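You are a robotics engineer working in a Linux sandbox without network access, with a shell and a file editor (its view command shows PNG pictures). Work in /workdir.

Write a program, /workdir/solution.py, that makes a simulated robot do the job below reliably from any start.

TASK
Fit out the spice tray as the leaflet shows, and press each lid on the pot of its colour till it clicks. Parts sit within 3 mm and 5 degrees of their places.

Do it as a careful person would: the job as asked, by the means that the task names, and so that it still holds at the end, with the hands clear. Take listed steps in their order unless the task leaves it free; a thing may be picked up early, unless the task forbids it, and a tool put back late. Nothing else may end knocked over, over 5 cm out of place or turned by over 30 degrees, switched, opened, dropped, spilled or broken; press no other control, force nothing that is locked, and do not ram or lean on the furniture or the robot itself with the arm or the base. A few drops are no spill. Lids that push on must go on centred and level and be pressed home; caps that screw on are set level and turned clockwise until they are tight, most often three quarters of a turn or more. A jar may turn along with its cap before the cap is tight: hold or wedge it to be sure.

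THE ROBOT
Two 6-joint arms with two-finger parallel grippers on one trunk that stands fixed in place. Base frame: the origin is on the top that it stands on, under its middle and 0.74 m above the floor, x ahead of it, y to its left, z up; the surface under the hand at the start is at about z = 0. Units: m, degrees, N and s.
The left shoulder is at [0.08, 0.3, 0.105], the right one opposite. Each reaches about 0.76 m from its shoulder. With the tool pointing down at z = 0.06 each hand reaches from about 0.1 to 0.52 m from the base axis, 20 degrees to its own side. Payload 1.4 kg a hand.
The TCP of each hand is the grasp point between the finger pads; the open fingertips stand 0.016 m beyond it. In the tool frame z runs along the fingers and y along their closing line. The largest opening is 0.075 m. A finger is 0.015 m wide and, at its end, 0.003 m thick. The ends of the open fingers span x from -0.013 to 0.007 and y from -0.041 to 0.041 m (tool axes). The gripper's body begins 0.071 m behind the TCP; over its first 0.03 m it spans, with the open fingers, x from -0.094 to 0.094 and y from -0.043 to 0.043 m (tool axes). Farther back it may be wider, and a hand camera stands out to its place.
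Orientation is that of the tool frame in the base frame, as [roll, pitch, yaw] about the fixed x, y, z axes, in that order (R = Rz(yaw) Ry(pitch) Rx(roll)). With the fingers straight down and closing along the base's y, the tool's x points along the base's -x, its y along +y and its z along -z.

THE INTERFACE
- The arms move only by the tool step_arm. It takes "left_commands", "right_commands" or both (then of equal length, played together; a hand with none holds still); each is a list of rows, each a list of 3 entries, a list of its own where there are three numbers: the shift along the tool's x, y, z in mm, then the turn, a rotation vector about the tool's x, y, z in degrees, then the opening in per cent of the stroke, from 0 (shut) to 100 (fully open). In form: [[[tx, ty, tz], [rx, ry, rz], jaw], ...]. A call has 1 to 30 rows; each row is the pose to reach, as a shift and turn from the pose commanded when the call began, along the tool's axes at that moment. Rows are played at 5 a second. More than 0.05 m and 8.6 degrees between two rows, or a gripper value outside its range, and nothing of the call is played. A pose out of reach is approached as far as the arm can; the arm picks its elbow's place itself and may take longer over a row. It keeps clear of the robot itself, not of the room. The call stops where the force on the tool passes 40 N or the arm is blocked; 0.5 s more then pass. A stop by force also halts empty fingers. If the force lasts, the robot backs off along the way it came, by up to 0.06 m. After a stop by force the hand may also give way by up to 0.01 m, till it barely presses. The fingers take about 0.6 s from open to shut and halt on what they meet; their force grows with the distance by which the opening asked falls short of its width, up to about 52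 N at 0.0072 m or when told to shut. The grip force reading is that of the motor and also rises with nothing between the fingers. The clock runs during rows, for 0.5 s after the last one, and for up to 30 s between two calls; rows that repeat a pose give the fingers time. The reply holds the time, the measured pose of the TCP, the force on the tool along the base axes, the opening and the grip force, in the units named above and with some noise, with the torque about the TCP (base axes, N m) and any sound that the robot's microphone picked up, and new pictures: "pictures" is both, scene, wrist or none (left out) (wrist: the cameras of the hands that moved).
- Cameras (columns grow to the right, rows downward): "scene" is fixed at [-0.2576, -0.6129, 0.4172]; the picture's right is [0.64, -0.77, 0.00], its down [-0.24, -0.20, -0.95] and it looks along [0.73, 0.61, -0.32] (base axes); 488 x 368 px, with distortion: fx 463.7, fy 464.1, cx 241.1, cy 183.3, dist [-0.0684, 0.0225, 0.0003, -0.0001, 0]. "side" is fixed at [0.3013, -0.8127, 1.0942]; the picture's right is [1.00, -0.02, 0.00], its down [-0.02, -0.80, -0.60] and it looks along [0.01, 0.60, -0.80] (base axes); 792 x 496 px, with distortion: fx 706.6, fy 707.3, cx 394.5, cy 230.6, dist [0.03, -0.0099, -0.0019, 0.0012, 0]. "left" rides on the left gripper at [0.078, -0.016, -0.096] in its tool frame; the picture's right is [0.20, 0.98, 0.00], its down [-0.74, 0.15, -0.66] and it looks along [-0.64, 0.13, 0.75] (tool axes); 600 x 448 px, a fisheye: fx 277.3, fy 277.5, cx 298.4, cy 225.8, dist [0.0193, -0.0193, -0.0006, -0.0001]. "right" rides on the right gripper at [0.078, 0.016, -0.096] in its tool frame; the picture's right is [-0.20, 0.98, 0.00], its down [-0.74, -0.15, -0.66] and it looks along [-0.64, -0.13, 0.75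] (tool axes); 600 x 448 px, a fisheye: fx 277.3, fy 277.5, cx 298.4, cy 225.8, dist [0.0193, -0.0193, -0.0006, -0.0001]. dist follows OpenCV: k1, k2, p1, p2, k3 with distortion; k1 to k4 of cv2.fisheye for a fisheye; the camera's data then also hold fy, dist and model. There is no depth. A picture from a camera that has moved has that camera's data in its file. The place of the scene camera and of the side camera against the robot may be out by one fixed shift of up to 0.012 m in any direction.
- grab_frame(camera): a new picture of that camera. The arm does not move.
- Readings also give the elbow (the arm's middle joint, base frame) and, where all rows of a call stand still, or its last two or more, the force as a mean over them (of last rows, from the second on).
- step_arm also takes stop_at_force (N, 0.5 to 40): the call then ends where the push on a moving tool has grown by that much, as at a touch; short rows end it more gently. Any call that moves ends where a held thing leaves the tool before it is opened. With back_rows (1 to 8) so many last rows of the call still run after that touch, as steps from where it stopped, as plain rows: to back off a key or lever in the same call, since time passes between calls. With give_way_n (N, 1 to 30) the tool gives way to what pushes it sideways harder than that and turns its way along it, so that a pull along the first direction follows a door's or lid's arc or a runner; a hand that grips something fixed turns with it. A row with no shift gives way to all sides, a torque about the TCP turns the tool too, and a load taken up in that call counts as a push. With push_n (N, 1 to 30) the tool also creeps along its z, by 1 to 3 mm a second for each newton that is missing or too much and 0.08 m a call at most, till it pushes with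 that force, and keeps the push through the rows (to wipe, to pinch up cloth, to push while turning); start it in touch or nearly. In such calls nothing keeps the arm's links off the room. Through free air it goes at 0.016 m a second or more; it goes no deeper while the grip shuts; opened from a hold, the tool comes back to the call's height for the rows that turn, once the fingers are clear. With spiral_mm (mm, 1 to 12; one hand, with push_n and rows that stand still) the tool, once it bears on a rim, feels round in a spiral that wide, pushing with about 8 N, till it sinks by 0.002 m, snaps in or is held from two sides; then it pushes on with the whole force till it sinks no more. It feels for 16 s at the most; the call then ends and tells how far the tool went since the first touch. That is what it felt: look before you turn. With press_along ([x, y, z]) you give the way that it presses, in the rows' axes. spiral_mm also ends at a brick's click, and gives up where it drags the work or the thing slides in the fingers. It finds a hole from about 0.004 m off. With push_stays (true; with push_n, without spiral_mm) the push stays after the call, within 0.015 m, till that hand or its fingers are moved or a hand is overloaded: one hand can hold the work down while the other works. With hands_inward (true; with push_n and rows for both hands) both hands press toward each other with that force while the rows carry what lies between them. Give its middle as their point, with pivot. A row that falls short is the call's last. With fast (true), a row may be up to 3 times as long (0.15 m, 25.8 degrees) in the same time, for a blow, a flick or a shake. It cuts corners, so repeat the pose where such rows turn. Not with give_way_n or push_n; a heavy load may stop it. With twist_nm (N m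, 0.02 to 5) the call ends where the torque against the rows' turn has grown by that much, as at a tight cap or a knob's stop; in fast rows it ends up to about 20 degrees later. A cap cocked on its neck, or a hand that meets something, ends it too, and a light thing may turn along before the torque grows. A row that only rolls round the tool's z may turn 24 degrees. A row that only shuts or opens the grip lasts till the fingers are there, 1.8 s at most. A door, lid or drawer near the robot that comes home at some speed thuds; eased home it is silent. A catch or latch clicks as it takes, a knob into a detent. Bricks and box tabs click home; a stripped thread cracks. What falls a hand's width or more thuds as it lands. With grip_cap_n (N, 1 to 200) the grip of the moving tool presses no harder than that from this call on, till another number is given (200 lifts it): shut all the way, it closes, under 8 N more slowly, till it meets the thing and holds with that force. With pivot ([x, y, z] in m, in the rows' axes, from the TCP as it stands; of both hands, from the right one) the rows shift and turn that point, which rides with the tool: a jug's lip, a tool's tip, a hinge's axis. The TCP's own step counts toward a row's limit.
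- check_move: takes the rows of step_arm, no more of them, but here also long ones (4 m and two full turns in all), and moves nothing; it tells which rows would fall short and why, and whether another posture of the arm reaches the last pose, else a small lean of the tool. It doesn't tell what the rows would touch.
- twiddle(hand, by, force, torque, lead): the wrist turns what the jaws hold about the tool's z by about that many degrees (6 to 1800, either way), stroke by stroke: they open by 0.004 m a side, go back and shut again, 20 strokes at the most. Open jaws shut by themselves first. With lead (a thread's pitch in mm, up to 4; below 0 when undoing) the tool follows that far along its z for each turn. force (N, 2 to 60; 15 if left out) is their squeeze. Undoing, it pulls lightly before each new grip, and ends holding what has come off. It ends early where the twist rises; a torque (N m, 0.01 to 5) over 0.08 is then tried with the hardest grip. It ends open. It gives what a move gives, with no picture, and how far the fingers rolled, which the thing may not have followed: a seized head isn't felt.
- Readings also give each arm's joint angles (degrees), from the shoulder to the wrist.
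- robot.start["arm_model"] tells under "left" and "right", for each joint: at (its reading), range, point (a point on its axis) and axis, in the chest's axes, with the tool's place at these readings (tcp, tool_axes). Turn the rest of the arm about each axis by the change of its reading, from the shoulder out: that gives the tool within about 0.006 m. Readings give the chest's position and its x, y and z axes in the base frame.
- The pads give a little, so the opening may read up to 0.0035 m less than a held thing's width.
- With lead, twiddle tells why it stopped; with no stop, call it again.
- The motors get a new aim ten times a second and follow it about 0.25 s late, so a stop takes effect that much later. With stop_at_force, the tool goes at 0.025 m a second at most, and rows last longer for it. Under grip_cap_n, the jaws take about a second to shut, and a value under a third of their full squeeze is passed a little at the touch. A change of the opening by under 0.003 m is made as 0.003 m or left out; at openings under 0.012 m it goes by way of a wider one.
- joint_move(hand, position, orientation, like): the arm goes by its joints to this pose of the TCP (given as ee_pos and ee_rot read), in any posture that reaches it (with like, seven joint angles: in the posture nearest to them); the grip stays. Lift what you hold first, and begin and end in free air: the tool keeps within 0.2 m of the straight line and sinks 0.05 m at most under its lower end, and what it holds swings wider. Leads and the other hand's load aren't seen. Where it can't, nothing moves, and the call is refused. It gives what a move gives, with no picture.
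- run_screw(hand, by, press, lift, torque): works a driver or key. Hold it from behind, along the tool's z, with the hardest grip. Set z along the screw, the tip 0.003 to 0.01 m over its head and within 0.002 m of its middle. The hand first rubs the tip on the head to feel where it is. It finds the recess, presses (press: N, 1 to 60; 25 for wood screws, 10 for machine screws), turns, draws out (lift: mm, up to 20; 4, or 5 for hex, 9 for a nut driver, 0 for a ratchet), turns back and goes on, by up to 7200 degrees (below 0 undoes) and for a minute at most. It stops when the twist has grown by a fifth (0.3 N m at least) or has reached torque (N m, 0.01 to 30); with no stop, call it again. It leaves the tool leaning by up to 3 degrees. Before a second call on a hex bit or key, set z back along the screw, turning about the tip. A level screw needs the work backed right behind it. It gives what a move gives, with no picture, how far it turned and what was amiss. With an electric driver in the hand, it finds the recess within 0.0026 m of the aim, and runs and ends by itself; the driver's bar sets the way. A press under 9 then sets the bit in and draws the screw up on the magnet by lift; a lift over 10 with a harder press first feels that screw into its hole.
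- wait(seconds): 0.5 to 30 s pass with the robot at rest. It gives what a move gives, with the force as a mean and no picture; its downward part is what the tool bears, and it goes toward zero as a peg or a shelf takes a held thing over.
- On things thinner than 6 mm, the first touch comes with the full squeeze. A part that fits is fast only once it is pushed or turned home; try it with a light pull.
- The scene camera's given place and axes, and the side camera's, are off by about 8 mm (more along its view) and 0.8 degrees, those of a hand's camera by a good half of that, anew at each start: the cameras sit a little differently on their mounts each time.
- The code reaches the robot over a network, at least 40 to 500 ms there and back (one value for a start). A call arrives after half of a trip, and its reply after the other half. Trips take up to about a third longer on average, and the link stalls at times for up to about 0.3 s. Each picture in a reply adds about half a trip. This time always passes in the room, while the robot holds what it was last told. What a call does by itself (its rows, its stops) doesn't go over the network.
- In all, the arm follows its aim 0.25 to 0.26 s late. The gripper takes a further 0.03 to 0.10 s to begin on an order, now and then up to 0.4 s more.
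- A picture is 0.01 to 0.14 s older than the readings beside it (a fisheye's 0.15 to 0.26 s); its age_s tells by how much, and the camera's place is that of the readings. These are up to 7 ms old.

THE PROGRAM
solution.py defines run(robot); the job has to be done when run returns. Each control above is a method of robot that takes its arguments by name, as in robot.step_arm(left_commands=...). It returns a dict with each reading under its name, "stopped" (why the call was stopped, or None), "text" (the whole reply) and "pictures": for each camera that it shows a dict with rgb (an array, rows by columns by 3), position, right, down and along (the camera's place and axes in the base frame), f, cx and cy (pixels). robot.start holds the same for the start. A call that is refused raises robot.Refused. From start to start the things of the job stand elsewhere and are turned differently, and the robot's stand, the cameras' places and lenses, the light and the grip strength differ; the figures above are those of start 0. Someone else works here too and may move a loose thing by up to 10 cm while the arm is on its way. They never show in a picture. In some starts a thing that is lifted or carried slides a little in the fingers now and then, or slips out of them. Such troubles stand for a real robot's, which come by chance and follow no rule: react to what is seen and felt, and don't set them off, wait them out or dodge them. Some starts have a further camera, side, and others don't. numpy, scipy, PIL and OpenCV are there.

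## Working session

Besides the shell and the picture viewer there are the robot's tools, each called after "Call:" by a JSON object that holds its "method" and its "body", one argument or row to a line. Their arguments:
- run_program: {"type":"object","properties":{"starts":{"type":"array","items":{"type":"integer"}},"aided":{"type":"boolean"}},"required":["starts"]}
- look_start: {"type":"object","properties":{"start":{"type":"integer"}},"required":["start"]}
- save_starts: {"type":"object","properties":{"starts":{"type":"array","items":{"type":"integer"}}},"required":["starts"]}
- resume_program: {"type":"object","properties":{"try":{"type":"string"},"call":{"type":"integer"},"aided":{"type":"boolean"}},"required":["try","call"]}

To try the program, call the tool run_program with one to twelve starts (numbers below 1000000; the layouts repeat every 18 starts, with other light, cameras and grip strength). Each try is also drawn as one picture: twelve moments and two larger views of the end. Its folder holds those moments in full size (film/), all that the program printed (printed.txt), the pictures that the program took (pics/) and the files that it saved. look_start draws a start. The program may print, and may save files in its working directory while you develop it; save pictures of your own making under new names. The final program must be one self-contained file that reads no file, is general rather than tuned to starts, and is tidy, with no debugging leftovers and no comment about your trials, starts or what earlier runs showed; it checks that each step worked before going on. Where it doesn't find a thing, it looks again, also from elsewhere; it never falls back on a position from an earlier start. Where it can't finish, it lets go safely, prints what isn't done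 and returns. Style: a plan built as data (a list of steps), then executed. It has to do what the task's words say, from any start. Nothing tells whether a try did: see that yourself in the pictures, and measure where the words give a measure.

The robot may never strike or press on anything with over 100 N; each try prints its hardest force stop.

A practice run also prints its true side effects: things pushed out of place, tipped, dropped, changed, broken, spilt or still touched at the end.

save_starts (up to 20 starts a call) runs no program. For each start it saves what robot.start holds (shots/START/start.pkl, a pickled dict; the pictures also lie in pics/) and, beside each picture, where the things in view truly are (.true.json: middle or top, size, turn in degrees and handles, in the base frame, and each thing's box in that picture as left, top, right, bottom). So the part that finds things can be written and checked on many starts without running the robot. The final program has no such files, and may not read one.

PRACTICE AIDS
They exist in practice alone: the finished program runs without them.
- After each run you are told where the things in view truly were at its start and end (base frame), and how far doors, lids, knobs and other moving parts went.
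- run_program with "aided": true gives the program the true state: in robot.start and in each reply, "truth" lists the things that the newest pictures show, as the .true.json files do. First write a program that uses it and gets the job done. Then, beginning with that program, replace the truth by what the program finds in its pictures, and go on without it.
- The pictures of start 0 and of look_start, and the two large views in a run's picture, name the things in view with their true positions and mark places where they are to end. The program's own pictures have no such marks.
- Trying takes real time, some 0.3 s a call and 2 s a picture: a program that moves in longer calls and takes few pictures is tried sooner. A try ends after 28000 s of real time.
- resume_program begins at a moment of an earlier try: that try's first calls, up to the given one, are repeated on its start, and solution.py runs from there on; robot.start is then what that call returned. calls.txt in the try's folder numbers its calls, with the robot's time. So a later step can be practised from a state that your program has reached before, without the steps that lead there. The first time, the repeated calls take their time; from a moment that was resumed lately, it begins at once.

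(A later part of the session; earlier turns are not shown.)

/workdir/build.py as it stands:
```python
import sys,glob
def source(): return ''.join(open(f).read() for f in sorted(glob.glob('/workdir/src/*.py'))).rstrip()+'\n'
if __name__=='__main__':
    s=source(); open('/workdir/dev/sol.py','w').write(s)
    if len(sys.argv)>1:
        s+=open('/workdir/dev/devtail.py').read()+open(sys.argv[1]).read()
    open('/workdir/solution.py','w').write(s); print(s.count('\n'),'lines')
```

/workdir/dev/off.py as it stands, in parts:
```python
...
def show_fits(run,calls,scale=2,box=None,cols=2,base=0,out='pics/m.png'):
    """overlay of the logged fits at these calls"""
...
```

```bash
cd /workdir && ls runs/025_start38 | head -30; head -c 9000 runs/025_start38/dev.txt | cut -c1-170
```

```text
calls.txt
ck_s0_16.pk
ck_s1_124.pk
dev.txt
film
film.png
fits.pk
log.pk
pics
printed.txt
solution.py
[16 t53] stock green pot [ 466. -126.   18.] tilt 0 [0.47]
[16 t53] stock yellow pot [ 391. -463.   22.] tilt 89 [0.77]
[16 t53] stock red pot [ 283. -291.   37.] tilt 1 [0.64]
[16 t53] stock orange pot [ 383. -241.   37.] tilt 1 [0.56]
[16 t53] stock blue pot [ 284. -366.   38.] tilt 1 [0.71]
[16 t53] stock green lid [279. 186.  26.] tilt 1 [0.57]
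[16 t53] stock yellow lid [293. 114.  27.] tilt 0 [0.63]
[16 t53] stock red lid [399. 104.  26.] tilt 0 [0.64]
[16 t53] stock orange lid [236. 343.  18.] tilt 55 [0.69]
[16 t53] stock blue lid [329. 289.  22.] tilt 1 [0.74]
[16 t53] stock long divider [437. 216.  27.] tilt 1 [0.61]
[16 t53] stock short divider [393. 211.  28.] tilt 0 [0.73]
[16 t53] stock short divider [479. 218.  29.] tilt 0 [0.34]
[16 t53] stock black pot [ 458. -289.   35.] tilt 1 [0.32]
[16 t53] stock black lid [220. 228.  24.] tilt 1 [0.52]
[16 t53] checkpoint s0
[16 t53] plan long divider ('left', np.float64(1.4))
[17 t76] confirm long divider l moved [-4.3 -1.4 -0.1 -0.   0.   0.3] z 13.0 tilt 0.9 [1.   0.49]
[18 t78] confirm long divider l moved [-0.2 -0.6  0.1  0.1 -0.1 -0.1] z 13.1 tilt 0.7 [0.96 0.49]
[20 t81] grasp miss [0.7  0.   1.8  0.   0.35 0.  ] width 0.0031 53.8
[21 t83] load long divider l moved [ 0.2 -0.1 -1.6  0.   0.1 -0. ] z 45.0 tilt 0.5 [0.9 1. ]
[21 t83] put 0.30974159547517277
[22 t86] load long divider l moved [ 0.1 -0.  -0.1 -0.   0.2 -0. ] z 49.6 tilt 0.3 [1. 1.]
[22 t86] tray tray l moved [-0.2  3.4  0.5 -1.   0.2  0.1] z 0.5 tilt 1.0 [0.9]
[22 t86] measure [ 2.51  0.33 41.14  0.22  1.25  0.1 ] F [-0.9  1.  -1.6]
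[23 t89] load long divider l moved [-0.   0.   0.2 -0.  -0.   0. ] z 42.2 tilt 6.1 [1. 1.]
[23 t89] tray tray l moved [-1.  -0.4  0.   0.  -0.1 -0.1] z 0.5 tilt 0.9 [0.9]
[23 t89] measure [-7.45  2.29 33.87  0.02  7.05 -0.11] F [0.9 0.8 0.1]
[23 t89] CORNERS near [-6.8   2.45 16.36] far [-7.53  2.13 -4.62]
[24 t92] load long divider l moved [ 0.  -0.  -0.1  0.  -0.2  0. ] z 40.3 tilt 5.9 [0.98 1.  ]
[24 t92] tray tray l moved [ 0.1  0.   0.1  0.1  0.1 -0.1] z 0.6 tilt 0.9 [0.94]
[24 t92] measure [ 0.88 -0.49 31.68  0.06  6.81 -0.02] F [-0.1  1.6 -0.6]
[24 t92] CORNERS near [ 1.48 -0.46 13.83] far [ 1.04 -0.51 -6.46]
[25 t94] load long divider l moved [-0.  -0.  -0.1 -0.  -0.2 -0. ] z 32.1 tilt 3.5 [0.97 1.  ]
[25 t94] tray tray l moved [ 0.5  0.3  0.4 -0.2  0.   0.2] z 1.0 tilt 1.1 [0.92]
[25 t94] measure [ 0.42 -0.52 23.05 -0.13  4.64 -0.03] F [ 3.6 -3.  -0.3]
[25 t94] CORNERS near [ 0.7  -0.46  1.97] far [  1.1   -0.57 -11.87]
[26 t97] load long divider l moved [-0.   0.  -0.2  0.   0.   0. ] z 27.5 tilt 0.4 [0.97 1.  ]
[26 t97] tray tray l moved [-0.2  0.1 -0.4 -0.1 -0.   0. ] z 0.6 tilt 1.2 [0.92]
[26 t97] measure [ 0.75  0.17 18.84 -0.08  1.59 -0.01] F [ 1.4 -0.9  0.7]
[26 t97] CORNERS near [ 0.78  0.18 -6.78] far [  1.04   0.16 -11.53]
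[28 t103] press 7 [-0.5  1.1  6.3] False [ 4.95 -3.07  1.35 -0.67  2.17 -1.44]
[29 t105] tray tray l moved [-3.1  1.6 -2.5  0.7 -0.8  0.9] z -1.9 tilt 0.9 [0.57]
[29 t105] DEPTH -0.42061495894411133
[30 t107] press 0 [ 0.2 -1.6  1.7] False [ 2.95 -0.48  0.69  0.08  0.48 -0.45]
[32 t110] tray tray l moved [ 2.8  1.2  2.6 -0.6  0.8 -0. ] z 0.7 tilt 1.1 [0.88]
[32 t110] seated long divider l moved [ 0.  0. -0. -0. -0. -0.] z 9.8 tilt 0.5 [0.97]
[32 t110] SEATED 3.3746486267222107 0.96938777
[32 t110] SETBACK the long divider is not fully down
[37 t127] find long divider [ 472. -317.   31.] tilt 0 [0.11]
[47 t160] stock green pot [ 462. -125.   21.] tilt 2 [0.45]
[47 t160] stock yellow pot [ 390. -461.   24.] tilt 89 [0.77]
[47 t160] stock red pot [ 282. -290.   38.] tilt 1 [0.65]
[47 t160] stock orange pot [ 383. -241.   38.] tilt 1 [0.56]
[47 t160] stock blue pot [ 283. -365.   39.] tilt 1 [0.69]
[47 t160] stock green lid [280. 186.  24.] tilt 1 [0.6]
[47 t160] stock yellow lid [294. 113.  27.] tilt 0 [0.74]
[47 t160] stock red lid [393.  99.  31.] tilt 1 [0.56]
[47 t160] stock orange lid [236. 343.  18.] tilt 55 [0.68]
[47 t160] stock blue lid [328. 289.  23.] tilt 1 [0.72]
[47 t160] stock long divider [394. 184.  29.] tilt 0 [0.4]
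[47 t160] stock short divider [478. 214.  29.] tilt 0 [0.61]
[47 t160] stock short divider None None [0.]
[47 t160] stock black pot [ 456. -289.   38.] tilt 1 [0.41]
[47 t160] stock black lid [220. 229.  25.] tilt 1 [0.47]
[51 t190] find long divider [391. 185.  32.] tilt 1 [0.39]
[51 t190] plan long divider ('left', np.float64(0.8))
[52 t194] confirm long divider l moved [-1.1  1.3 -0.5 -0.3  0.5 -0. ] z 17.2 tilt 0.2 [0.68 0.32]
[53 t196] confirm long divider l moved [-0.3 -0.1 -0.6 -0.2  0.1 -0. ] z 16.6 tilt 0.4 [0.66 0.35]
[55 t199] grasp miss [0.06 0.   1.19 0.   0.17 0.  ] width 0.0031 54.1
[56 t201] load long divider l moved [-0.6  0.   0.7 -0.  -1.5  0. ] z 46.1 tilt 1.7 [0.83 1.  ]
[56 t201] put 0.7923583658045658
[57 t204] load long divider l moved [ 1.4 -0.  -0.2  0.   1.1 -0. ] z 52.6 tilt 0.4 [0.79 1.  ]
[57 t204] tray tray l moved [-0.1 -0.3 -0.2  0.2  0.1 -0. ] z 0.5 tilt 0.9 [0.86]
[57 t204] measure [-0.15  1.98 44.15  0.18  0.46  0.37] F [-0.3  0.7 -0.5]
[58 t207] load long divider l moved [ 0.  -0.   0.   0.   0.1 -0. ] z 41.9 tilt 6.5 [0.84 1.  ]
[58 t207] tray tray l moved [-1.1 -0.1  0.   0.1  0.  -0.2] z 0.6 tilt 0.8 [0.92]
[58 t207] measure [-10.16   1.56  33.51  -0.13   7.25   0.03] F [ 0.1 -0.4  0.3]
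[58 t207] CORNERS near [-9.48  1.53 16.3 ] far [-10.18   1.59  -5.28]
[59 t210] load long divider l moved [-0.   0.1  0.2 -0.   0.1  0. ] z 40.3 tilt 6.5 [0.67 1.  ]
[59 t210] tray tray l moved [-0.1  0.   0.   0.  -0.  -0. ] z 0.6 tilt 0.8 [0.86]
[59 t210] measure [ 2.24 -0.01 31.68 -0.04  7.24 -0.05] F [-1.1  0.7 -0.1]
[59 t210] CORNERS near [ 2.92  0.07 14.46] far [ 2.45 -0.09 -7.09]
[60 t212] load long divider l moved [-0.   0.  -0.5  0.  -0.5  0. ] z 36.7 tilt 2.7 [0.69 1.  ]
[60 t212] tray tray l moved [ 0.4 -0.3 -0.3 -0.2  0.1  0.1] z 0.3 tilt 1.0 [0.91]
[60 t212] measure [ 2.76 -0.16 28.38  0.47  3.73 -0.04] F [ 0.7 -0.8  1.6]
[60 t212] CORNERS near [ 2.94 -0.12  5.94] far [ 2.92 -0.2  -5.18]
[61 t215] load long divider l moved [ 0.  -0.  -0.1  0.   0.  -0. ] z 35.3 tilt 0.5 [0.68 1.  ]
[61 t215] tray tray l moved [ 0.5  0.2 -0.3  0.1 -0.   0.1] z -0.0 tilt 1.0 [0.9]
[61 t215] measure [ 3.03  0.04 27.29  0.66  0.76  0.12] F [-0.2 -0.8  3.4]
[61 t215] CORNERS near [ 3.04 -0.14  0.42] far [ 3.05  0.23 -1.84]
[63 t223] load long divider l moved [ 0.1  0.   0.7  0.   0.6 -0. ] z 34.5 tilt 0.4 [0.6 8. ]
[63 t223] tray tray l moved [-0.2 -0.1  0.2 -0.  -0.1 -0.1] z 0.2 tilt 1.0 [0.88]
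[63 t223] measure [ 3.26  0.7  26.28  0.33  0.61 -0.19] F [0.2 0.  2.9]
[63 t223] CORNERS near [ 3.26  0.97 -0.8 ] far [ 3.28  0.42 -2.64]
[65 t232] load long divider l moved [-0.   0.  -0.3 -0.  -0.2  0. ] z 34.5 tilt 1.1 [0.7 1. ]
[65 t232] tray tray l moved [-0.2  0.  -0.2  0.1  0.1 -0.1] z 0.0 tilt 0.9 [0.89]
[65 t232] measure [ 3.34  0.18 26.47  0.81  0.07  0.49] F [-0.4  0.2  1.8]
[65 t232] CORNERS near [ 3.35 -0.56 -1.44] far [ 3.34  0.92 -1.63]
[67 t244] load long divider l moved [ 3.3 -0.  -3.3  0.  -3.4  0. ] z 37.2 tilt 4.3 [0.59 8.  ]
[67 t244] tray tray l moved [-0.6 -0.4 -0.2 -0.  -0.  -0.1] z -0.2 tilt 0.9 [0.9]
[67 t244] measure [ 0.58  1.17 29.4   0.43 -3.41  0.04] F [ 1.  -0.8  3.2]
[67 t244] CORNERS near [ 0.73  1.13 -3.69] far [0.82 1.21 6.48]
[69 t250] press 7 [-1.3  0.5 18.9] False [ -0.3   -0.48 -25.96  -1.71  -1.21  -0.55]
[70 t252] tray tray l moved [-0.8 -0.7 -2.7 -0.   0.3  0. ] z -2.9 tilt 1.0 [0.91]
[70 t252] DEPTH 28.920409765845708
[72 t257] press 11 [ 0.  -0.7 22.8] False [  1.13   0.39 -27.4   -2.91   0.06  -0.55]
[73 t259] tray tray l moved [ 0.7  0.7 -1.2 -0.   0.1  0.2] z -4.1 tilt 1.1 [0.91]
[73 t259] DEPTH 28.605352987035328
[75 t264] press 15 [-1.5 -0.2 27.3] False [  2.31  -1.52 -25.89  -2.92   0.5   -0.43]
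[76 t266] tray tray l moved [-1.2  1.7 -2.5  0.2  0.2  0. ] z -6.6 tilt 1.1 [0.91]
[76 t266] DEPTH 28.171028407044133
[78 t271] press 0 [-1.5  1.  12.4] False [  1.91   0.73 -30.01  -3.21  -0.    -0.37]
[80 t274] tray tray l moved [ 2.5 -0.8  6.9 -0.2 -0.6 -0.1] z 0.3 tilt 0.9 [0.91]
[80 t274] seated long divider l moved [ 0.  0. -0.  0. -0.  0.] z 10.2 tilt 2.1 [0.56]
[80 t274] SEATED 3.633367409832686 0.5553147
[80 t274] SETBACK the long divider is not fully down
[85 t291] find long divider [ 457. -318.   33.] tilt 0 [0.09]
[95 t325] stock green pot [ 467. -125.   17.] tilt 0 [0.47]
[95 t325] stock yellow pot [ 392. -461.   23.] tilt 89 [0.74]
[95 t325] stock red pot [ 283. -290.   38.] tilt 1 [0.64]
[95 t325] stock orange pot [ 385. -240.   35.] tilt 1 [0.58]
[95 t325] stock blue pot [ 284. -365.   39.] tilt 1 [0.69]
[95 t325] stock green lid [279. 186.  24.] tilt 0 [0.6]
[95 t325] stock yellow lid [293. 114.  26.] tilt 1 [0.73]
[95 t325] stock red lid [399. 101.  25.] tilt 1 [0.68]
[95 t325] stock orange lid [236. 343.  17.] tilt 55 [0.69]
[95 t325] stock blue lid [326. 290.  25.] tilt 1 [0.65]
[95 t325] stock long divider [484. 188.  25.] tilt 1 [0.38]
[95 t325] 
```

```bash
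cd /workdir && head -c 12000 runs/025_start40/dev.txt | cut -c1-170 | grep -v "^\[[0-9]* t[0-9]*\] stock" | head -90
```

```text
[16 t46] checkpoint s0
[16 t46] plan long divider ('left', np.float64(2.0))
[17 t71] confirm long divider l moved [-1.  -1.6  0.3 -0.1 -0.1  0.2] z 14.3 tilt 0.9 [0.95 0.5 ]
[18 t73] confirm long divider l moved [ 0.1 -2.3  0.1  0.1 -0.1 -0.2] z 14.4 tilt 0.9 [0.93 0.48]
[20 t75] grasp miss [1.45 0.   1.34 0.   0.03 0.  ] width 0.0032 55.2
[21 t76] load long divider l moved [ 0.8  0.  -1.9 -0.   1.7 -0. ] z 44.9 tilt 2.3 [0.93 1.  ]
[21 t76] put 0.48961943778996375
[22 t80] load long divider l moved [ 0.5 -0.1 -0.8  0.   0.1 -0. ] z 53.5 tilt 0.0 [1. 1.]
[22 t80] tray tray l moved [-1.3  0.3  0.2 -0.3 -0.   0. ] z 0.2 tilt 0.3 [0.82]
[22 t80] measure [ 0.14  1.73 45.21  0.02  0.23 -0.13] F [-0.4  1.7  0. ]
[23 t82] load long divider l moved [-0.  -0.  -0.5  0.  -0.4  0. ] z 42.9 tilt 6.2 [1. 1.]
[23 t82] tray tray l moved [-0.5 -0.7  0.2 -0.  -0.2 -0.1] z 0.5 tilt 0.4 [0.82]
[23 t82] measure [-8.04  1.48 34.47 -0.13  6.51  0.13] F [-0.3 -0.1 -1. ]
[23 t82] CORNERS near [-7.49  1.31 16.16] far [-8.23  1.66 -3.22]
[24 t84] load long divider l moved [ 0.1 -0.  -0.1 -0.   0.1 -0. ] z 42.0 tilt 8.3 [1. 1.]
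[24 t84] tray tray l moved [-1.2 -5.  -0.2  0.2 -0.1 -0.2] z 0.3 tilt 0.4 [0.55]
[24 t84] measure [-8.89  0.66 33.69 -0.29  8.37  0.58] F [0.  1.2 0.4]
[24 t84] CORNERS near [-7.97 -0.17 18.13] far [-8.82  1.49 -6.75]
[25 t90] load long divider l moved [-0.2  0.  -0.1 -0.  -0.5 -0. ] z 41.3 tilt 8.6 [1. 1.]
[25 t90] tray tray l moved [ 0.3  0.6  0.   0.2 -0.1 -0.1] z 0.3 tilt 0.5 [0.61]
[25 t90] measure [-4.54 -1.13 32.99 -0.19  8.44  0.64] F [-1.4  1.5 -1.3]
[25 t90] CORNERS near [-3.61 -2.07 17.55] far [-4.36 -0.2  -7.56]
[26 t95] load long divider l moved [0.2 0.  0.1 0.  0.6 0. ] z 37.5 tilt 9.5 [1. 1.]
[26 t95] tray tray l moved [-0.6 -0.8  0.1  0.   0.1 -0.1] z 0.4 tilt 0.3 [0.63]
[26 t95] measure [-5.53  0.3  29.09 -0.6   9.41  0.09] F [ 0.5 -0.4  0.1]
[26 t95] CORNERS near [-4.38  0.24 15.06] far [ -4.58   0.37 -12.89]
[28 t103] load long divider l moved [-0.1  0.   0.  -0.  -0.3  0. ] z 40.8 tilt 8.7 [1. 1.]
[28 t103] tray tray l moved [-2.7 -1.6 -0.1 -0.  -0.2 -2. ] z 0.3 tilt 0.5 [0.6]
[28 t103] measure [-4.89 -2.58 32.46 -1.04  8.59  2.02] F [-0.8  2.8  0.2]
[28 t103] CORNERS near [-3.88 -5.47 17.26] far [-4.66  0.3  -8.33]
[30 t112] load long divider l moved [ 0.1 -0.  -0.1  0.   0.  -0. ] z 40.2 tilt 9.2 [1. 1.]
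[30 t112] tray tray l moved [-2.8 -1.9 -0.   0.  -0.1 -1.3] z 0.3 tilt 0.6 [0.64]
[30 t112] measure [-5.06 -1.95 31.9  -0.46  9.04  1.62] F [-0.3  1.3 -0.4]
[30 t112] CORNERS near [-3.97 -4.3  17.33] far [-4.66  0.4  -9.54]
[32 t122] load long divider l moved [ 0.1  0.   0.1 -0.   0.2  0. ] z 40.2 tilt 9.2 [1. 1.]
[32 t122] tray tray l moved [-5.6 -2.9 -0.   0.  -0.  -2.8] z 0.2 tilt 0.6 [0.62]
[32 t122] measure [-5.18 -3.13 32.01 -1.5   8.98  2.45] F [0.  0.7 0.1]
[32 t122] CORNERS near [-4.06 -6.59 17.39] far [-4.85  0.33 -9.38]
[34 t134] load long divider l moved [-0.  -0.  -0.   0.  -0.1 -0. ] z 39.8 tilt 8.9 [0.98 1.  ]
[34 t134] tray tray l moved [-5.9 -2.8 -0.1  0.1  0.  -2.9] z 0.2 tilt 0.6 [0.62]
[34 t134] measure [-5.33 -3.51 31.67 -1.56  8.58  2.73] F [-1.8  0.7 -0.3]
[34 t134] CORNERS near [-4.28 -7.39 16.49] far [-5.03  0.37 -9.14]
[34 t134] SETBACK the far end of the long divider does not find its groove
[35 t135] load long divider l moved [ 0.  -0.   0.   0.   0.2 -0. ] z 75.0 tilt 7.9 [1. 1.]
[35 t135] put 0.5718495217343327
[36 t137] load long divider l moved [-0.1 -0.   0.5 -0.   0.3 -0. ] z 45.8 tilt 1.0 [0.97 1.  ]
[36 t137] tray tray l moved [ 1.8  2.7  0.4 -0.4  0.7  0.7] z 0.6 tilt 0.3 [0.83]
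[36 t137] measure [ 2.97  0.01 37.25  0.73  0.99 -0.39] F [ 0.9 -0.3  0.7]
[37 t139] load long divider l moved [ 0.2 -0.  -0.4  0.  -0.4  0. ] z 42.2 tilt 6.6 [0.98 1.  ]
[37 t139] tray tray l moved [-1.1 -0.2 -0.2 -0.  -0.1 -0.2] z 0.3 tilt 0.3 [0.81]
[37 t139] measure [-11.1    0.95  33.96  -0.47   6.89  -0.03] F [0.2 0.1 1. ]
[37 t139] CORNERS near [-10.48   1.03  16.22] far [-11.2    0.86  -4.3 ]
[38 t142] load long divider l moved [-0.3 -0.  -0.  -0.  -0.2  0. ] z 41.1 tilt 6.9 [1. 1.]
[38 t142] tray tray l moved [-1.6 -5.   0.   0.1 -0.4 -0.2] z 0.4 tilt 0.5 [0.5]
[38 t142] measure [-4.95  0.06 32.75 -0.59  6.96  0.13] F [0.1 1.6 0.3]
[38 t142] CORNERS near [-4.32 -0.08 15.12] far [-4.9   0.2  -5.61]
[39 t147] load long divider l moved [-0.2 -0.  -0.2 -0.  -0.5 -0. ] z 41.7 tilt 8.0 [1. 1.]
[39 t147] tray tray l moved [-1.  -1.2  0.   0.1  0.  -0.3] z 0.4 tilt 0.4 [0.63]
[39 t147] measure [-4.68 -1.34 33.27 -0.12  8.07  0.77] F [-0.1  1.3  0.5]
[39 t147] CORNERS near [-3.83 -2.47 17.27] far [-4.59 -0.22 -6.74]
[40 t152] load long divider l moved [ 0.3 -0.   0.1  0.   0.5  0. ] z 39.8 tilt 9.0 [1. 1.]
[40 t152] tray tray l moved [-0.5 -0.5  0.3  0.1  0.2  0.2] z 0.7 tilt 0.3 [0.61]
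[40 t152] measure [-5.34  0.35 31.09 -0.38  8.99 -0.  ] F [ 1.1  0.4 -0.4]
[40 t152] CORNERS near [-4.29  0.4  16.44] far [ -4.79   0.3  -10.27]
[42 t160] load long divider l moved [ 0.   0.   0.1 -0.  -0.1  0. ] z 41.1 tilt 8.6 [0.98 1.  ]
[42 t160] tray tray l moved [-3.1 -1.3 -0.3  0.  -0.4 -2.1] z 0.4 tilt 0.6 [0.62]
[42 t160] measure [-5.07 -2.4  32.72 -1.29  8.49  1.92] F [-1.5  1.5  0.3]
[42 t160] CORNERS near [-4.09 -5.12 17.36] far [-4.89  0.31 -7.93]
[44 t169] load long divider l moved [-0.2 -0.   0.1  0.   0.1 -0. ] z 41.9 tilt 9.0 [1. 1.]
[44 t169] tray tray l moved [-2.8 -1.2 -0.   0.2  0.1 -1.2] z 0.4 tilt 0.6 [0.61]
[44 t169] measure [-4.77 -1.8  33.51 -0.23  8.77  1.24] F [-0.4  1.3  0.2]
[44 t169] CORNERS near [-3.75 -3.62 18.55] far [-4.64  0.02 -7.53]
[46 t179] load long divider l moved [ 0.3  0.  -0.2  0.   0.3  0. ] z 41.8 tilt 9.0 [0.98 1.  ]
[46 t179] tray tray l moved [-5.6 -2.  -0.1 -0.1 -0.  -2.9] z 0.3 tilt 0.6 [0.62]
[46 t179] measure [-5.12 -3.02 33.49 -1.25  8.89  2.45] F [-1.6  0.9  0.4]
[46 t179] CORNERS near [-4.02 -6.51 18.74] far [-5.03  0.47 -7.76]
[48 t190] load long divider l moved [-0.1 -0.  -0.1  0.  -0.2 -0. ] z 41.4 tilt 8.4 [1. 1.]
[48 t190] tray tray l moved [-6.8 -1.7  0.2 -0.1  0.2 -3.1] z 0.5 tilt 0.4 [0.64]
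[48 t190] measure [-5.08 -3.62 32.86 -1.31  8.46  2.74] F [-1.3  0.2 -0.4]
[48 t190] CORNERS near [-4.06 -7.55 17.48] far [-4.97  0.3  -7.75]
[48 t190] SETBACK the far end of the long divider does not find its groove
[49 t192] load long divider l moved [ 0.1  0.   0.2 -0.   0.3  0. ] z 75.3 tilt 7.7 [1. 1.]
[49 t192] put 0.6835400545584094
[50 t194] load long divider l moved [-0.1 -0.   0.3 -0.   0.1 -0. ] z 49.9 tilt 0.5 [0.98 1.  ]
[50 t194] tray tray l moved [ 1.9  3.3  0.2 -0.   0.4  0.4] z 0.8 tilt 0.2 [0.81]
[50 t194] measure [ 4.02  0.11 41.09  0.42  0.12 -0.08] F [ 0.3 -0.1 -0.5]
[51 t196] load long divider l moved [ 0.2 -0.  -0.4  0.  -0.4 -0. ] z 41.1 tilt 6.7 [1. 1.]
[51 t196] tray tray l moved [-1.  -0.6  0.1 -0.   0.  -0.2] z 0.9 tilt 0.3 [0.84]
[51 t196] measure [-10.72   1.2   32.31  -0.29   6.97   0.02] F [-0.4 -0.5 -0.1]
[51 t196] CORNERS near [-10.09   1.19  14.69] far [-10.61   1.21  -6.07]
```

```bash
cd /workdir && cat > /tmp/a.py <<'E'
import sys; sys.path.insert(0,'/workdir/dev')
from off import *
show_fits('025_start40',[22,23,24,25],1.5,(0,0,600,448),2)
E
python /tmp/a.py; grep -n "SETBACK\|SEATED\|DEPTH\|checkpoint" runs/025_start41/dev.txt | cut -c1-140
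```

```text
16:[16 t49] checkpoint s0
21:[21 t91] SETBACK the long divider is not where it was
26:[27 t108] SETBACK the long divider is not where it was
55:[44 t152] DEPTH -0.7533603097380561
59:[47 t156] SEATED 1.16666098105621 0.9878049
60:[47 t156] checkpoint s1
92:[62 t195] DEPTH -0.26603295665108584
96:[65 t200] SEATED 2.386912910302445 0.95024765
97:[65 t200] checkpoint s2
102:[70 t216] SETBACK the short divider is not where it was
135:[89 t265] DEPTH -0.5323339374300619
139:[92 t269] SEATED 1.8347533096113033 0.95811343
140:[92 t269] checkpoint s3
163:[107 t296] checkpoint s4
187:[124 t330] checkpoint s5
196:[134 t349] SETBACK the red pot is not held as it has to be
220:[155 t391] checkpoint s6
248:[188 t444] checkpoint s7
271:[202 t471] checkpoint s8
319:[251 t560] checkpoint s9
334:[258 t575] SETBACK the green pot is not seen in its cell
360:[270 t596] checkpoint s10
395:[292 t633] checkpoint s11
427:[315 t677] checkpoint s12
434:[329 t722] SETBACK the black lid is not where it was
438:[334 t737] SETBACK the black lid is not where it was
442:[339 t752] SETBACK the black lid is not where it was
446:[344 t768] SETBACK the black lid is not where it was
455:[363 t824] SETBACK the black lid is not where it was
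460:[369 t839] SETBACK the black lid is not where it was
```

View /workdir/pics/m.png

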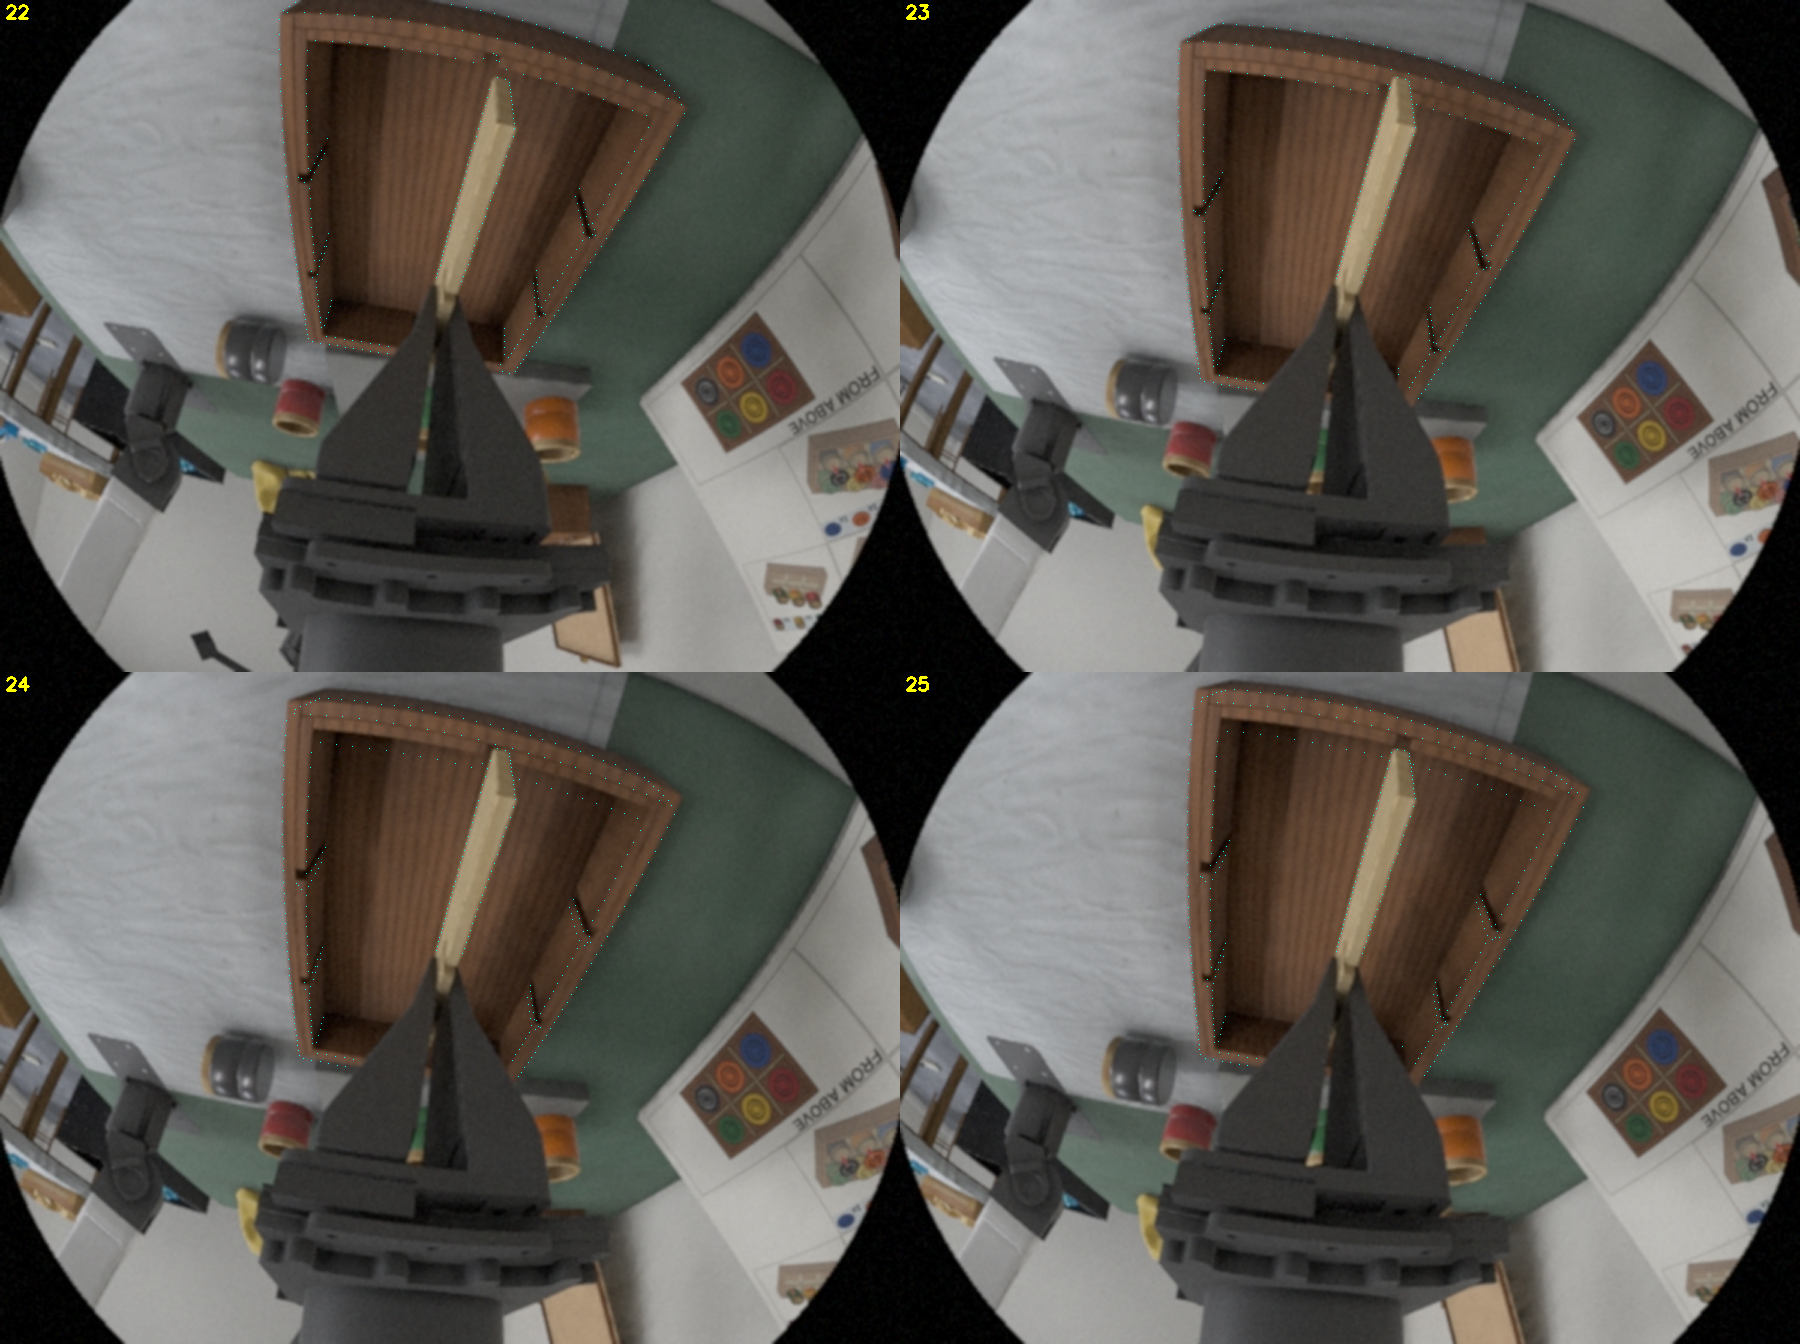

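```bash
cd /workdir && f=runs/025_start41/dev.txt; sed -n '17,30p;98,106p;188,204p;320,336p;428,461p' $f | cut -c1-150; echo; tail -30 runs/025_start36/printed.txt | cut -c1-200; ls runs/025_start36
```

```text
[19 t84] find long divider [428. 328.  32.] tilt 1 [0.6]
[19 t84] plan long divider ('left', np.float64(0.9))
[20 t90] confirm long divider l moved [-1.5  1.2 -0.9 -0.  -0.4  0.3] z 17.1 tilt 0.9 [0.92 0.37]
[21 t91] confirm long divider l moved [ 0.2 -0.1 -0.1  0.1  0.  -0. ] z 17.0 tilt 0.9 [0.83 0.28]
[21 t91] SETBACK the long divider is not where it was
[25 t101] find long divider [428. 328.  32.] tilt 1 [0.67]
[25 t101] plan long divider ('left', np.float64(0.9))
[26 t107] confirm long divider l moved [-1.2  1.2 -0.4  0.1 -0.4  0. ] z 17.3 tilt 1.0 [0.86 0.34]
[27 t108] confirm long divider l moved [-0.5  0.4 -0.5  0.2 -0.1  0. ] z 16.8 tilt 1.2 [0.87 0.3 ]
[27 t108] SETBACK the long divider is not where it was
[31 t118] find long divider [428. 328.  31.] tilt 1 [0.65]
[31 t118] plan long divider ('left', np.float64(0.9))
[32 t124] confirm long divider l moved [-2.1  2.3 -0.5  0.3 -0.3 -0. ] z 16.8 tilt 1.3 [0.89 0.35]
[33 t125] confirm long divider l moved [-0.2 -0.4 -0.2  0.2 -0.2  0.1] z 16.6 tilt 1.5 [0.85 0.32]
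[68 t209] find short divider [471. 330.  32.] tilt 1 [0.76]
[68 t209] plan short divider ('left', np.float64(0.7))
[69 t215] confirm short divider l moved [-1.1  1.2  0.2  0.2  0.1  0. ] z 18.5 tilt 1.1 [0.92 0.44]
[70 t216] confirm short divider l moved [-0.1  0.7 -0.   0.1  0.1 -0. ] z 18.4 tilt 1.1 [0.81 0.28]
[70 t216] SETBACK the short divider is not where it was
[74 t226] find short divider [471. 330.  32.] tilt 1 [0.77]
[74 t226] plan short divider ('left', np.float64(0.7))
[75 t232] confirm short divider l moved [-0.7  1.4  0.3 -0.  -0.1 -0.1] z 18.7 tilt 1.0 [0.92 0.43]
[76 t233] confirm short divider l moved [ 0.  -0.5 -0.1  0.2  0.2 -0. ] z 18.7 tilt 1.1 [0.83 0.36]
[124 t330] plan red pot ('right', np.float64(1.9))
[125 t334] confirm red pot r moved [ 2.7 -2.   2.1  0.   0.1 -0. ] z 16.4 tilt 0.4 [0.67 0.65]
[126 t335] confirm red pot r moved [-0.5  0.6  0.5  0.1  0.2 -0. ] z 16.8 tilt 0.6 [0.64 0.57]
[128 t338] grasp miss [ 0.3  -0.01 -0.04 -0.05  0.15 -0.14] width 0.0427 59.6
[129 t340] load red pot r moved [-1.4 -0.1 -0.2  0.  -2.2 -0. ] z 48.2 tilt 1.1 [0.62 8.  ]
[129 t340] put inf
[129 t340] aside 0.1768043534479702 [160.   0.   0.] 8.537736462515939e-07
[130 t344] load red pot r moved [-0.2 -0.1  0.5 -0.   1.2  0. ] z 39.6 tilt 1.1 [0.72 1.  ]
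[134 t349] SETBACK the red pot is not held as it has to be
[139 t364] find red pot [161.  -5.  23.] tilt 0 [0.7]
[139 t364] plan red pot ('left', np.float64(0.1))
[140 t368] confirm red pot l moved [ 0.2  1.   1.5 -1.4 -0.3  0.1] z 3.7 tilt 1.3 [0.73 0.51]
[141 t369] confirm red pot l moved [-0.1 -0.1 -0.  -0.2  0.1 -0. ] z 3.6 tilt 1.6 [0.77 0.6 ]
[144 t373] grasp miss [0.04 0.   0.39 0.   0.38 0.2 ] width 0.0424 60.1
[145 t375] load red pot l moved [-0.3  0.   0.3 -0.  -0.2  0. ] z 35.6 tilt 1.4 [0.7 1. ]
[145 t375] put 0.12438377993311317
[146 t378] load red pot l moved [ 0.5 -0.1 -0.4  0.   0.8 -0. ] z 53.4 tilt 0.5 [0.58 8.  ]
[251 t560] plan green lid ('left', np.float64(2.0))
[252 t564] confirm green lid l moved [-4.6  1.5 -2.8 -0.3  0.6 -0. ] z 15.8 tilt 1.4 [0.61 0.57]
[253 t565] confirm green lid l moved [ 1.3  0.1 -1.5 -0.4  0.6 -0. ] z 14.2 tilt 2.1 [0.47 0.5 ]
[255 t568] grasp miss [-0.35  0.    1.83 -0.   -0.04  0.15] width 0.0143 59.8
[256 t569] load green lid l moved [ 2.   0.1 -2.5  0.   1.5 -0. ] z 46.6 tilt 4.1 [0.87 1.  ]
[256 t569] put 1.7034423782898638
[257 t573] load green lid l moved [ 0.2 -0.1 -0.  -0.  -0.8  0. ] z 86.8 tilt 1.3 [0.86 1.  ]
[257 t573] tray tray l moved [ 2.5 -2.4  3.  -0.4 -0.3 -0.3] z 2.2 tilt 0.3 [0.82]
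[257 t573] measure [-3.37 -3.6  40.32  0.2  -1.09  0.2 ] F [ 0.3 -0.3  0. ]
[258 t575] load green lid l moved [ 0.1  0.  -0.3  0.   0.1 -0. ] z 75.5 tilt 0.1 [0.78 1.  ]
[258 t575] tray tray l moved [-0.3  1.   0.6 -0.   0.2 -0. ] z 2.8 tilt 0.2 [0.88]
[258 t575] measure [ 0.58  0.28 28.44 -0.15  0.05 -0.14] F [-0.3  1.2 -0.3]
[258 t575] tray tray l moved [-0.  -0.1 -0.   0.  -0.1  0. ] z 2.8 tilt 0.2 [0.87]
[258 t575] placed green pot l moved [ 0.6 -2.5  0.   0.  -0.   0. ] z 11.0 tilt 0.2 [0.34]
[258 t575] SETBACK the green pot is not seen in its cell
[258 t575] put 1.9445743706956296
[259 t577] load green lid l moved [-0.2 -0.   0.3  0.  -0.4 -0. ] z 84.4 tilt 0.3 [0.86 1.  ]
[324 t702] stock orange lid [246. 434.  31.] tilt 0 [0.68]
[324 t702] stock blue lid [337. 430.  31.] tilt 0 [0.59]
[324 t702] stock black lid [245. 318.  27.] tilt 0 [0.39]
[328 t717] find black lid [241. 316.  22.] tilt 29 [0.31]
[328 t717] plan black lid ('left', np.float64(5.9))
[329 t722] confirm black lid l moved [-0.3 -0.  -0.3  2.3  4.9  1.1] z 11.6 tilt 24.7 [0.34 0.26]
[329 t722] SETBACK the black lid is not where it was
[333 t732] find black lid [242. 317.  23.] tilt 20 [0.34]
[333 t732] plan black lid ('left', np.float64(4.3))
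[334 t737] confirm black lid l moved [ 0.8 -0.7 -0.1  1.   6.   0.5] z 11.8 tilt 14.6 [0.48 0.28]
[334 t737] SETBACK the black lid is not where it was
[338 t747] find black lid [242. 317.  23.] tilt 19 [0.37]
[338 t747] plan black lid ('left', np.float64(4.1))
[339 t752] confirm black lid l moved [ 0.7 -0.7  0.6  2.2  3.1  0.6] z 12.8 tilt 16.9 [0.42 0.2 ]
[339 t752] SETBACK the black lid is not where it was
[343 t762] find black lid [241. 317.  23.] tilt 28 [0.35]
[343 t762] plan black lid ('left', np.float64(5.3))
[344 t768] confirm black lid l moved [ 3.9  0.8 -0.2  0.3  5.2  0.5] z 12.2 tilt 22.6 [0.4 0.2]
[344 t768] SETBACK the black lid is not where it was
[348 t778] find black lid [241. 316.  23.] tilt 29 [0.27]
[357 t803] stock orange lid [249. 433.  29.] tilt 0 [0.72]
[357 t803] stock blue lid [337. 430.  31.] tilt 0 [0.62]
[357 t803] stock black lid [241. 316.  23.] tilt 29 [0.27]
[361 t817] find black lid [241. 316.  22.] tilt 30 [0.38]
[361 t817] plan black lid ('left', np.float64(6.0))
[362 t822] confirm black lid l moved [ 1.4  0.4 -0.2  2.3  2.9  1.1] z 11.8 tilt 28.0 [0.41 0.34]
[363 t824] confirm black lid l moved [1.2 0.8 0.1 3.2 1.5 1.2] z 11.9 tilt 28.1 [0.38 0.16]
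[363 t824] SETBACK the black lid is not where it was
[367 t834] find black lid [245. 317.  26.] tilt 1 [0.57]
[367 t834] plan black lid ('left', np.float64(1.9))
[368 t838] confirm black lid l moved [-1.5 -0.2 -0.1 -0.  -0.3 -0. ] z 15.1 tilt 1.1 [0.66 0.35]
[369 t839] confirm black lid l moved [-3.4 -0.2 -1.4  0.   0.4  0. ] z 13.7 tilt 1.4 [0.26 0.1 ]
[369 t839] SETBACK the black lid is not where it was

setback: the long divider is not fully down
setback: the long divider is not where it was
setback: the long divider is not where it was
setback: the short divider is not fully down
setback: the short divider is not in sight
setback: the short divider is not in sight
setback: the short divider is not in sight
setback: the short divider is not in sight
setback: the short divider is not in sight
not done: short divider, short divider, green pot, yellow pot, red pot, black pot, orange pot, blue pot, green lid, yellow lid, red lid, black lid, orange lid, blue lid
calls.txt
ck_s0_16.pk
ck_s1_88.pk
dev.txt
film
film.png
fits.pk
log.pk
pics
printed.txt
solution.py
```

```bash
cd /workdir && f=runs/025_start36/dev.txt; grep -v "stock\|\] load\|measure" $f | sed -n '1,30p' | cut -c1-150; grep -n "SEATED\|DEPTH\|press" $f | cut -c1-150 | head -40; cat tools.py
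```

```text
[16 t48] checkpoint s0
[16 t48] plan long divider ('left', np.float64(1.4))
[17 t70] confirm long divider l moved [-0.6  1.7 -1.5  0.8  0.5  0.7] z 18.1 tilt 0.7 [0.95 0.5 ]
[18 t72] confirm long divider l moved [ 0.1 -1.5 -1.2  0.4 -0.2 -0.3] z 16.9 tilt 0.9 [0.93 0.55]
[20 t74] grasp miss [-0.37  0.   -0.58  0.    0.25  0.  ] width 0.0032 52.5
[21 t76] put 0.4306258791632692
[22 t79] tray tray l moved [-1.1  0.5  0.1 -0.2 -0.  -0.1] z 0.1 tilt 0.2 [0.84]
[23 t81] tray tray l moved [-1.  -0.3  0.1 -0.  -0.1 -0.1] z 0.2 tilt 0.2 [0.86]
[23 t81] CORNERS near [-7.95  2.12 16.8 ] far [-8.74  2.26 -3.65]
[24 t84] tray tray l moved [-0.9 -5.2 -0.4  0.1 -0.3 -0. ] z -0.2 tilt 0.4 [0.6]
[24 t84] CORNERS near [-7.56  0.7  19.21] far [-8.57  2.18 -5.62]
[25 t89] tray tray l moved [ 0.5  4.4  0.3 -0.1  0.3 -0.2] z 0.1 tilt 0.3 [0.89]
[25 t89] CORNERS near [ 0.9  -2.15 17.63] far [  0.27  -0.28 -10.2 ]
[26 t91] tray tray l moved [ 0.  -0.4  0.2 -0.1 -0.   0. ] z 0.3 tilt 0.3 [0.92]
[26 t91] CORNERS near [ 0.11 -1.13  2.64] far [  0.42  -0.36 -10.68]
[27 t94] tray tray l moved [ 0.7  0.  -0.4  0.1  0.   0.1] z -0.1 tilt 0.2 [0.9]
[27 t94] CORNERS near [ 0.17 -1.25  0.37] far [ 0.23 -0.37 -4.9 ]
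[29 t101] tray tray l moved [-0.1 -1.9  0.4 -0.  -0.  -1.3] z 0.3 tilt 0.3 [0.9]
[29 t101] CORNERS near [-0.95 -0.59 -4.23] far [ -0.53   0.85 -12.82]
[31 t108] press 7 [ 0.6 -0.6  8. ] False [ 8.18 -3.41 -0.06 -1.11  3.77 -2.47]
[32 t109] tray tray l moved [-2.2  7.6 -1.8  0.8 -0.   2. ] z -1.5 tilt 0.5 [0.85]
[32 t109] DEPTH -1.6564137264119356
[33 t111] press 0 [ 0.3 -1.5  2.2] False [ 4.85 -1.81 -1.94 -0.16  1.48 -1.17]
[35 t114] tray tray l moved [ 1.1 -2.4  1.8 -0.7  0.  -0.3] z 0.3 tilt 0.2 [0.79]
[35 t114] seated long divider l moved [-0.  0.  0. -0. -0. -0.] z 12.2 tilt 0.6 [0.98]
[35 t114] SEATED 5.0277694530181725 0.9826087
[35 t114] SETBACK the long divider is not fully down
[40 t129] find long divider [ 383. -239.   19.] tilt 90 [0.02]
[54 t190] find long divider [412. 178.  33.] tilt 1 [0.35]
[54 t190] plan long divider ('left', np.float64(1.3))
50:[31 t108] press 7 [ 0.6 -0.6  8. ] False [ 8.18 -3.41 -0.06 -1.11  3.77 -2.47]
52:[32 t109] DEPTH -1.6564137264119356
53:[33 t111] press 0 [ 0.3 -1.5  2.2] False [ 4.85 -1.81 -1.94 -0.16  1.48 -1.17]
56:[35 t114] SEATED 5.0277694530181725 0.9826087
112:[78 t256] press 7 [-1.1 -0.3 11.4] False [-3.72 -6.1  -9.43 -1.51  1.61 -1.33]
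114:[79 t257] DEPTH 11.963172651517997
115:[81 t262] press 11 [-0.2 -4.  17.4] False [ -5.37  -6.44 -10.03  -2.67   1.77  -2.12]
117:[82 t264] DEPTH 11.566405651156071
118:[84 t269] press 15 [-0.5 -4.7 17.6] False [  5.8  -11.77   2.22  -2.26   4.9   -6.19]
120:[85 t270] DEPTH -3.9410039184338066
121:[86 t273] press 0 [-0.6 -0.6  2. ] False [  0.17 -10.49  -1.75   1.65   0.89  -0.78]
124:[88 t276] SEATED 1.7502301809379543 0.984
151:[101 t305] press 7 [-2.2  3.1  5.8] False [-1.28 -3.94 -2.33  3.58  2.47  3.28]
153:[102 t307] DEPTH 2.3756073577514707
154:[104 t312] press 11 [-1.8  3.3  9.2] False [-5.99 -6.93 -1.1   6.2   2.3   4.96]
156:[105 t314] DEPTH 2.162813202517674
157:[107 t320] press 15 [-2.8  5.2 11.8] False [-6.93 -5.78  0.44  8.09  2.63  7.12]
159:[108 t321] DEPTH 1.848583513493273
160:[109 t323] press 0 [-0.2  0.9  0.4] False [-4.14 -1.93 -2.51  1.22 -0.54  0.89]
163:[111 t326] SEATED 4.615274868043493 0.99726266
import pickle, json, numpy as np, cv2, glob, os
from PIL import Image
def load(s): return pickle.load(open(f'shots/{s}/start.pkl','rb'))
def truth(s):
    d={}
    for f in glob.glob(f'shots/{s}/pics/*.true.json'):
        for t in json.load(open(f))['things']:
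            d[(t['name'],tuple(t['centre']))]=t
    return list(d.values())
def mosaic(ims,cols,out,scale=1):
    h=max(i.shape[0] for i in ims); w=max(i.shape[1] for i in ims)
    rows=(len(ims)+cols-1)//cols
    M=np.zeros((rows*h,cols*w,3),np.uint8)
    for k,i in enumerate(ims):
        M[k//cols*h:k//cols*h+i.shape[0],k%cols*w:k%cols*w+i.shape[1]]=i
    if scale!=1: M=cv2.resize(M,None,fx=scale,fy=scale,interpolation=cv2.INTER_AREA if scale<1 else cv2.INTER_CUBIC)
    Image.fromarray(M).save(out)
def log(run):
    f=glob.glob(f'/workdir/runs/{run}*/log.pkl')[0]
    return pickle.load(open(f,'rb'))
def bright(a,g=0.6): return (255*(a/255.)**g).astype(np.uint8)
def crop(a,box,s):
    x0,y0,x1,y1=box; return cv2.resize(a[y0:y1,x0:x1],None,fx=s,fy=s,interpolation=cv2.INTER_CUBIC)
def plog(run):
    f=open(glob.glob(f'/workdir/runs/{run}*/log.pk')[0],'rb'); L=[]
    while True:
        try: L.append(pickle.load(f))
        except Exception: return L
```

```bash
cd /workdir && cat > /tmp/a.py <<'E'
import sys; sys.path.insert(0,'/workdir/dev')
from off import *
show_fits('025_start36',[32,35,108,111],2,(100,0,550,300),2)
E
python /tmp/a.py; grep -v "stock\|measure" runs/025_start36/dev.txt | sed -n '/checkpoint s1/,/SEATED/p' | cut -c1-150
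```

```text
[88 t276] checkpoint s1
[88 t276] plan short divider ('left', np.float64(3.4))
[89 t279] confirm short divider l moved [-5.1  1.  -0.1 -0.1  0.2 -2.2] z 17.2 tilt 0.1 [0.95 0.48]
[90 t280] confirm short divider l moved [-0.2  0.2 -0.6  0.3  0.  -0.1] z 16.6 tilt 0.3 [0.97 0.58]
[93 t284] grasp miss [ 0.62  0.   -0.62  0.    0.24  0.  ] width 0.0032 51.9
[94 t285] load short divider l moved [-1.9 -0.   1.5 -0.  -0.6 -0. ] z 46.3 tilt 0.6 [0.96 1.  ]
[94 t285] put 0.8044964935379056
[95 t290] load short divider l moved [0.6 0.  0.6 0.  1.1 0. ] z 52.2 tilt 0.7 [0.69 1.  ]
[95 t290] tray tray l moved [ 0.5  0.2  1.3  0.2  0.1 -0.1] z 1.3 tilt 0.1 [0.79]
[96 t292] load short divider l moved [ 0.1  0.   0.4 -0.  -0.2  0. ] z 40.7 tilt 10.7 [0.68 1.  ]
[96 t292] tray tray l moved [ 0.1  0.8 -0.8 -0.1  0.   0.1] z 0.5 tilt 0.0 [0.81]
[96 t292] CORNERS near [-8.26 -1.56 14.78] far [-9.04 -1.29 -6.48]
[97 t295] load short divider l moved [ 0.3 -0.   0.4  0.  -1.2 -0. ] z 39.9 tilt 10.1 [0.65 1.  ]
[97 t295] tray tray l moved [ 0.3  0.4 -0.5  0.1 -0.1  0. ] z 0.1 tilt 0.1 [0.83]
[97 t295] CORNERS near [ 0.85  0.47 14.03] far [ 0.15  0.25 -6.33]
[98 t297] load short divider l moved [-0.4  0.  -0.4 -0.   0.7  0. ] z 31.7 tilt 7.1 [0.72 1.  ]
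[98 t297] tray tray l moved [ 0.6 -0.6  0.7  0.  -0.2  0. ] z 0.8 tilt 0.3 [0.73]
[98 t297] CORNERS near [-0.21  1.38  2.33] far [  0.43   0.44 -12.44]
[99 t300] load short divider l moved [-0.  -0.   0.2  0.   0.6 -0. ] z 25.6 tilt 2.3 [0.75 1.  ]
[99 t300] tray tray l moved [ 0.  -0.4  0.4 -0.2 -0.  -0. ] z 1.2 tilt 0.3 [0.79]
[99 t300] CORNERS near [ 0.1   0.27 -9.  ] far [  0.63  -0.24 -14.26]
[101 t305] press 7 [-2.2  3.1  5.8] False [-1.28 -3.94 -2.33  3.58  2.47  3.28]
[102 t307] tray tray l moved [ 0.7 -6.4 -1.1 -0.2  0.4 -3.4] z 0.1 tilt 0.3 [0.73]
[102 t307] DEPTH 2.3756073577514707
[104 t312] press 11 [-1.8  3.3  9.2] False [-5.99 -6.93 -1.1   6.2   2.3   4.96]
[105 t314] tray tray l moved [  5.9 -11.3  -0.    0.1  -0.   -5.5] z 0.1 tilt 0.2 [0.71]
[105 t314] DEPTH 2.162813202517674
[107 t320] press 15 [-2.8  5.2 11.8] False [-6.93 -5.78  0.44  8.09  2.63  7.12]
[108 t321] tray tray l moved [  6.9 -12.3  -0.8   0.    0.1  -7.7] z -0.7 tilt 0.3 [0.73]
[108 t321] DEPTH 1.848583513493273
[109 t323] press 0 [-0.2  0.9  0.4] False [-4.14 -1.93 -2.51  1.22 -0.54  0.89]
[111 t326] tray tray l moved [-3.3  8.8  2.1  0.  -0.5  5.8] z 1.4 tilt 0.2 [0.79]
[111 t326] seated short divider l moved [ 0.  0.  0.  0.  0. -0.] z 13.8 tilt 0.4 [1.]
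[111 t326] SEATED 4.615274868043493 0.99726266
```

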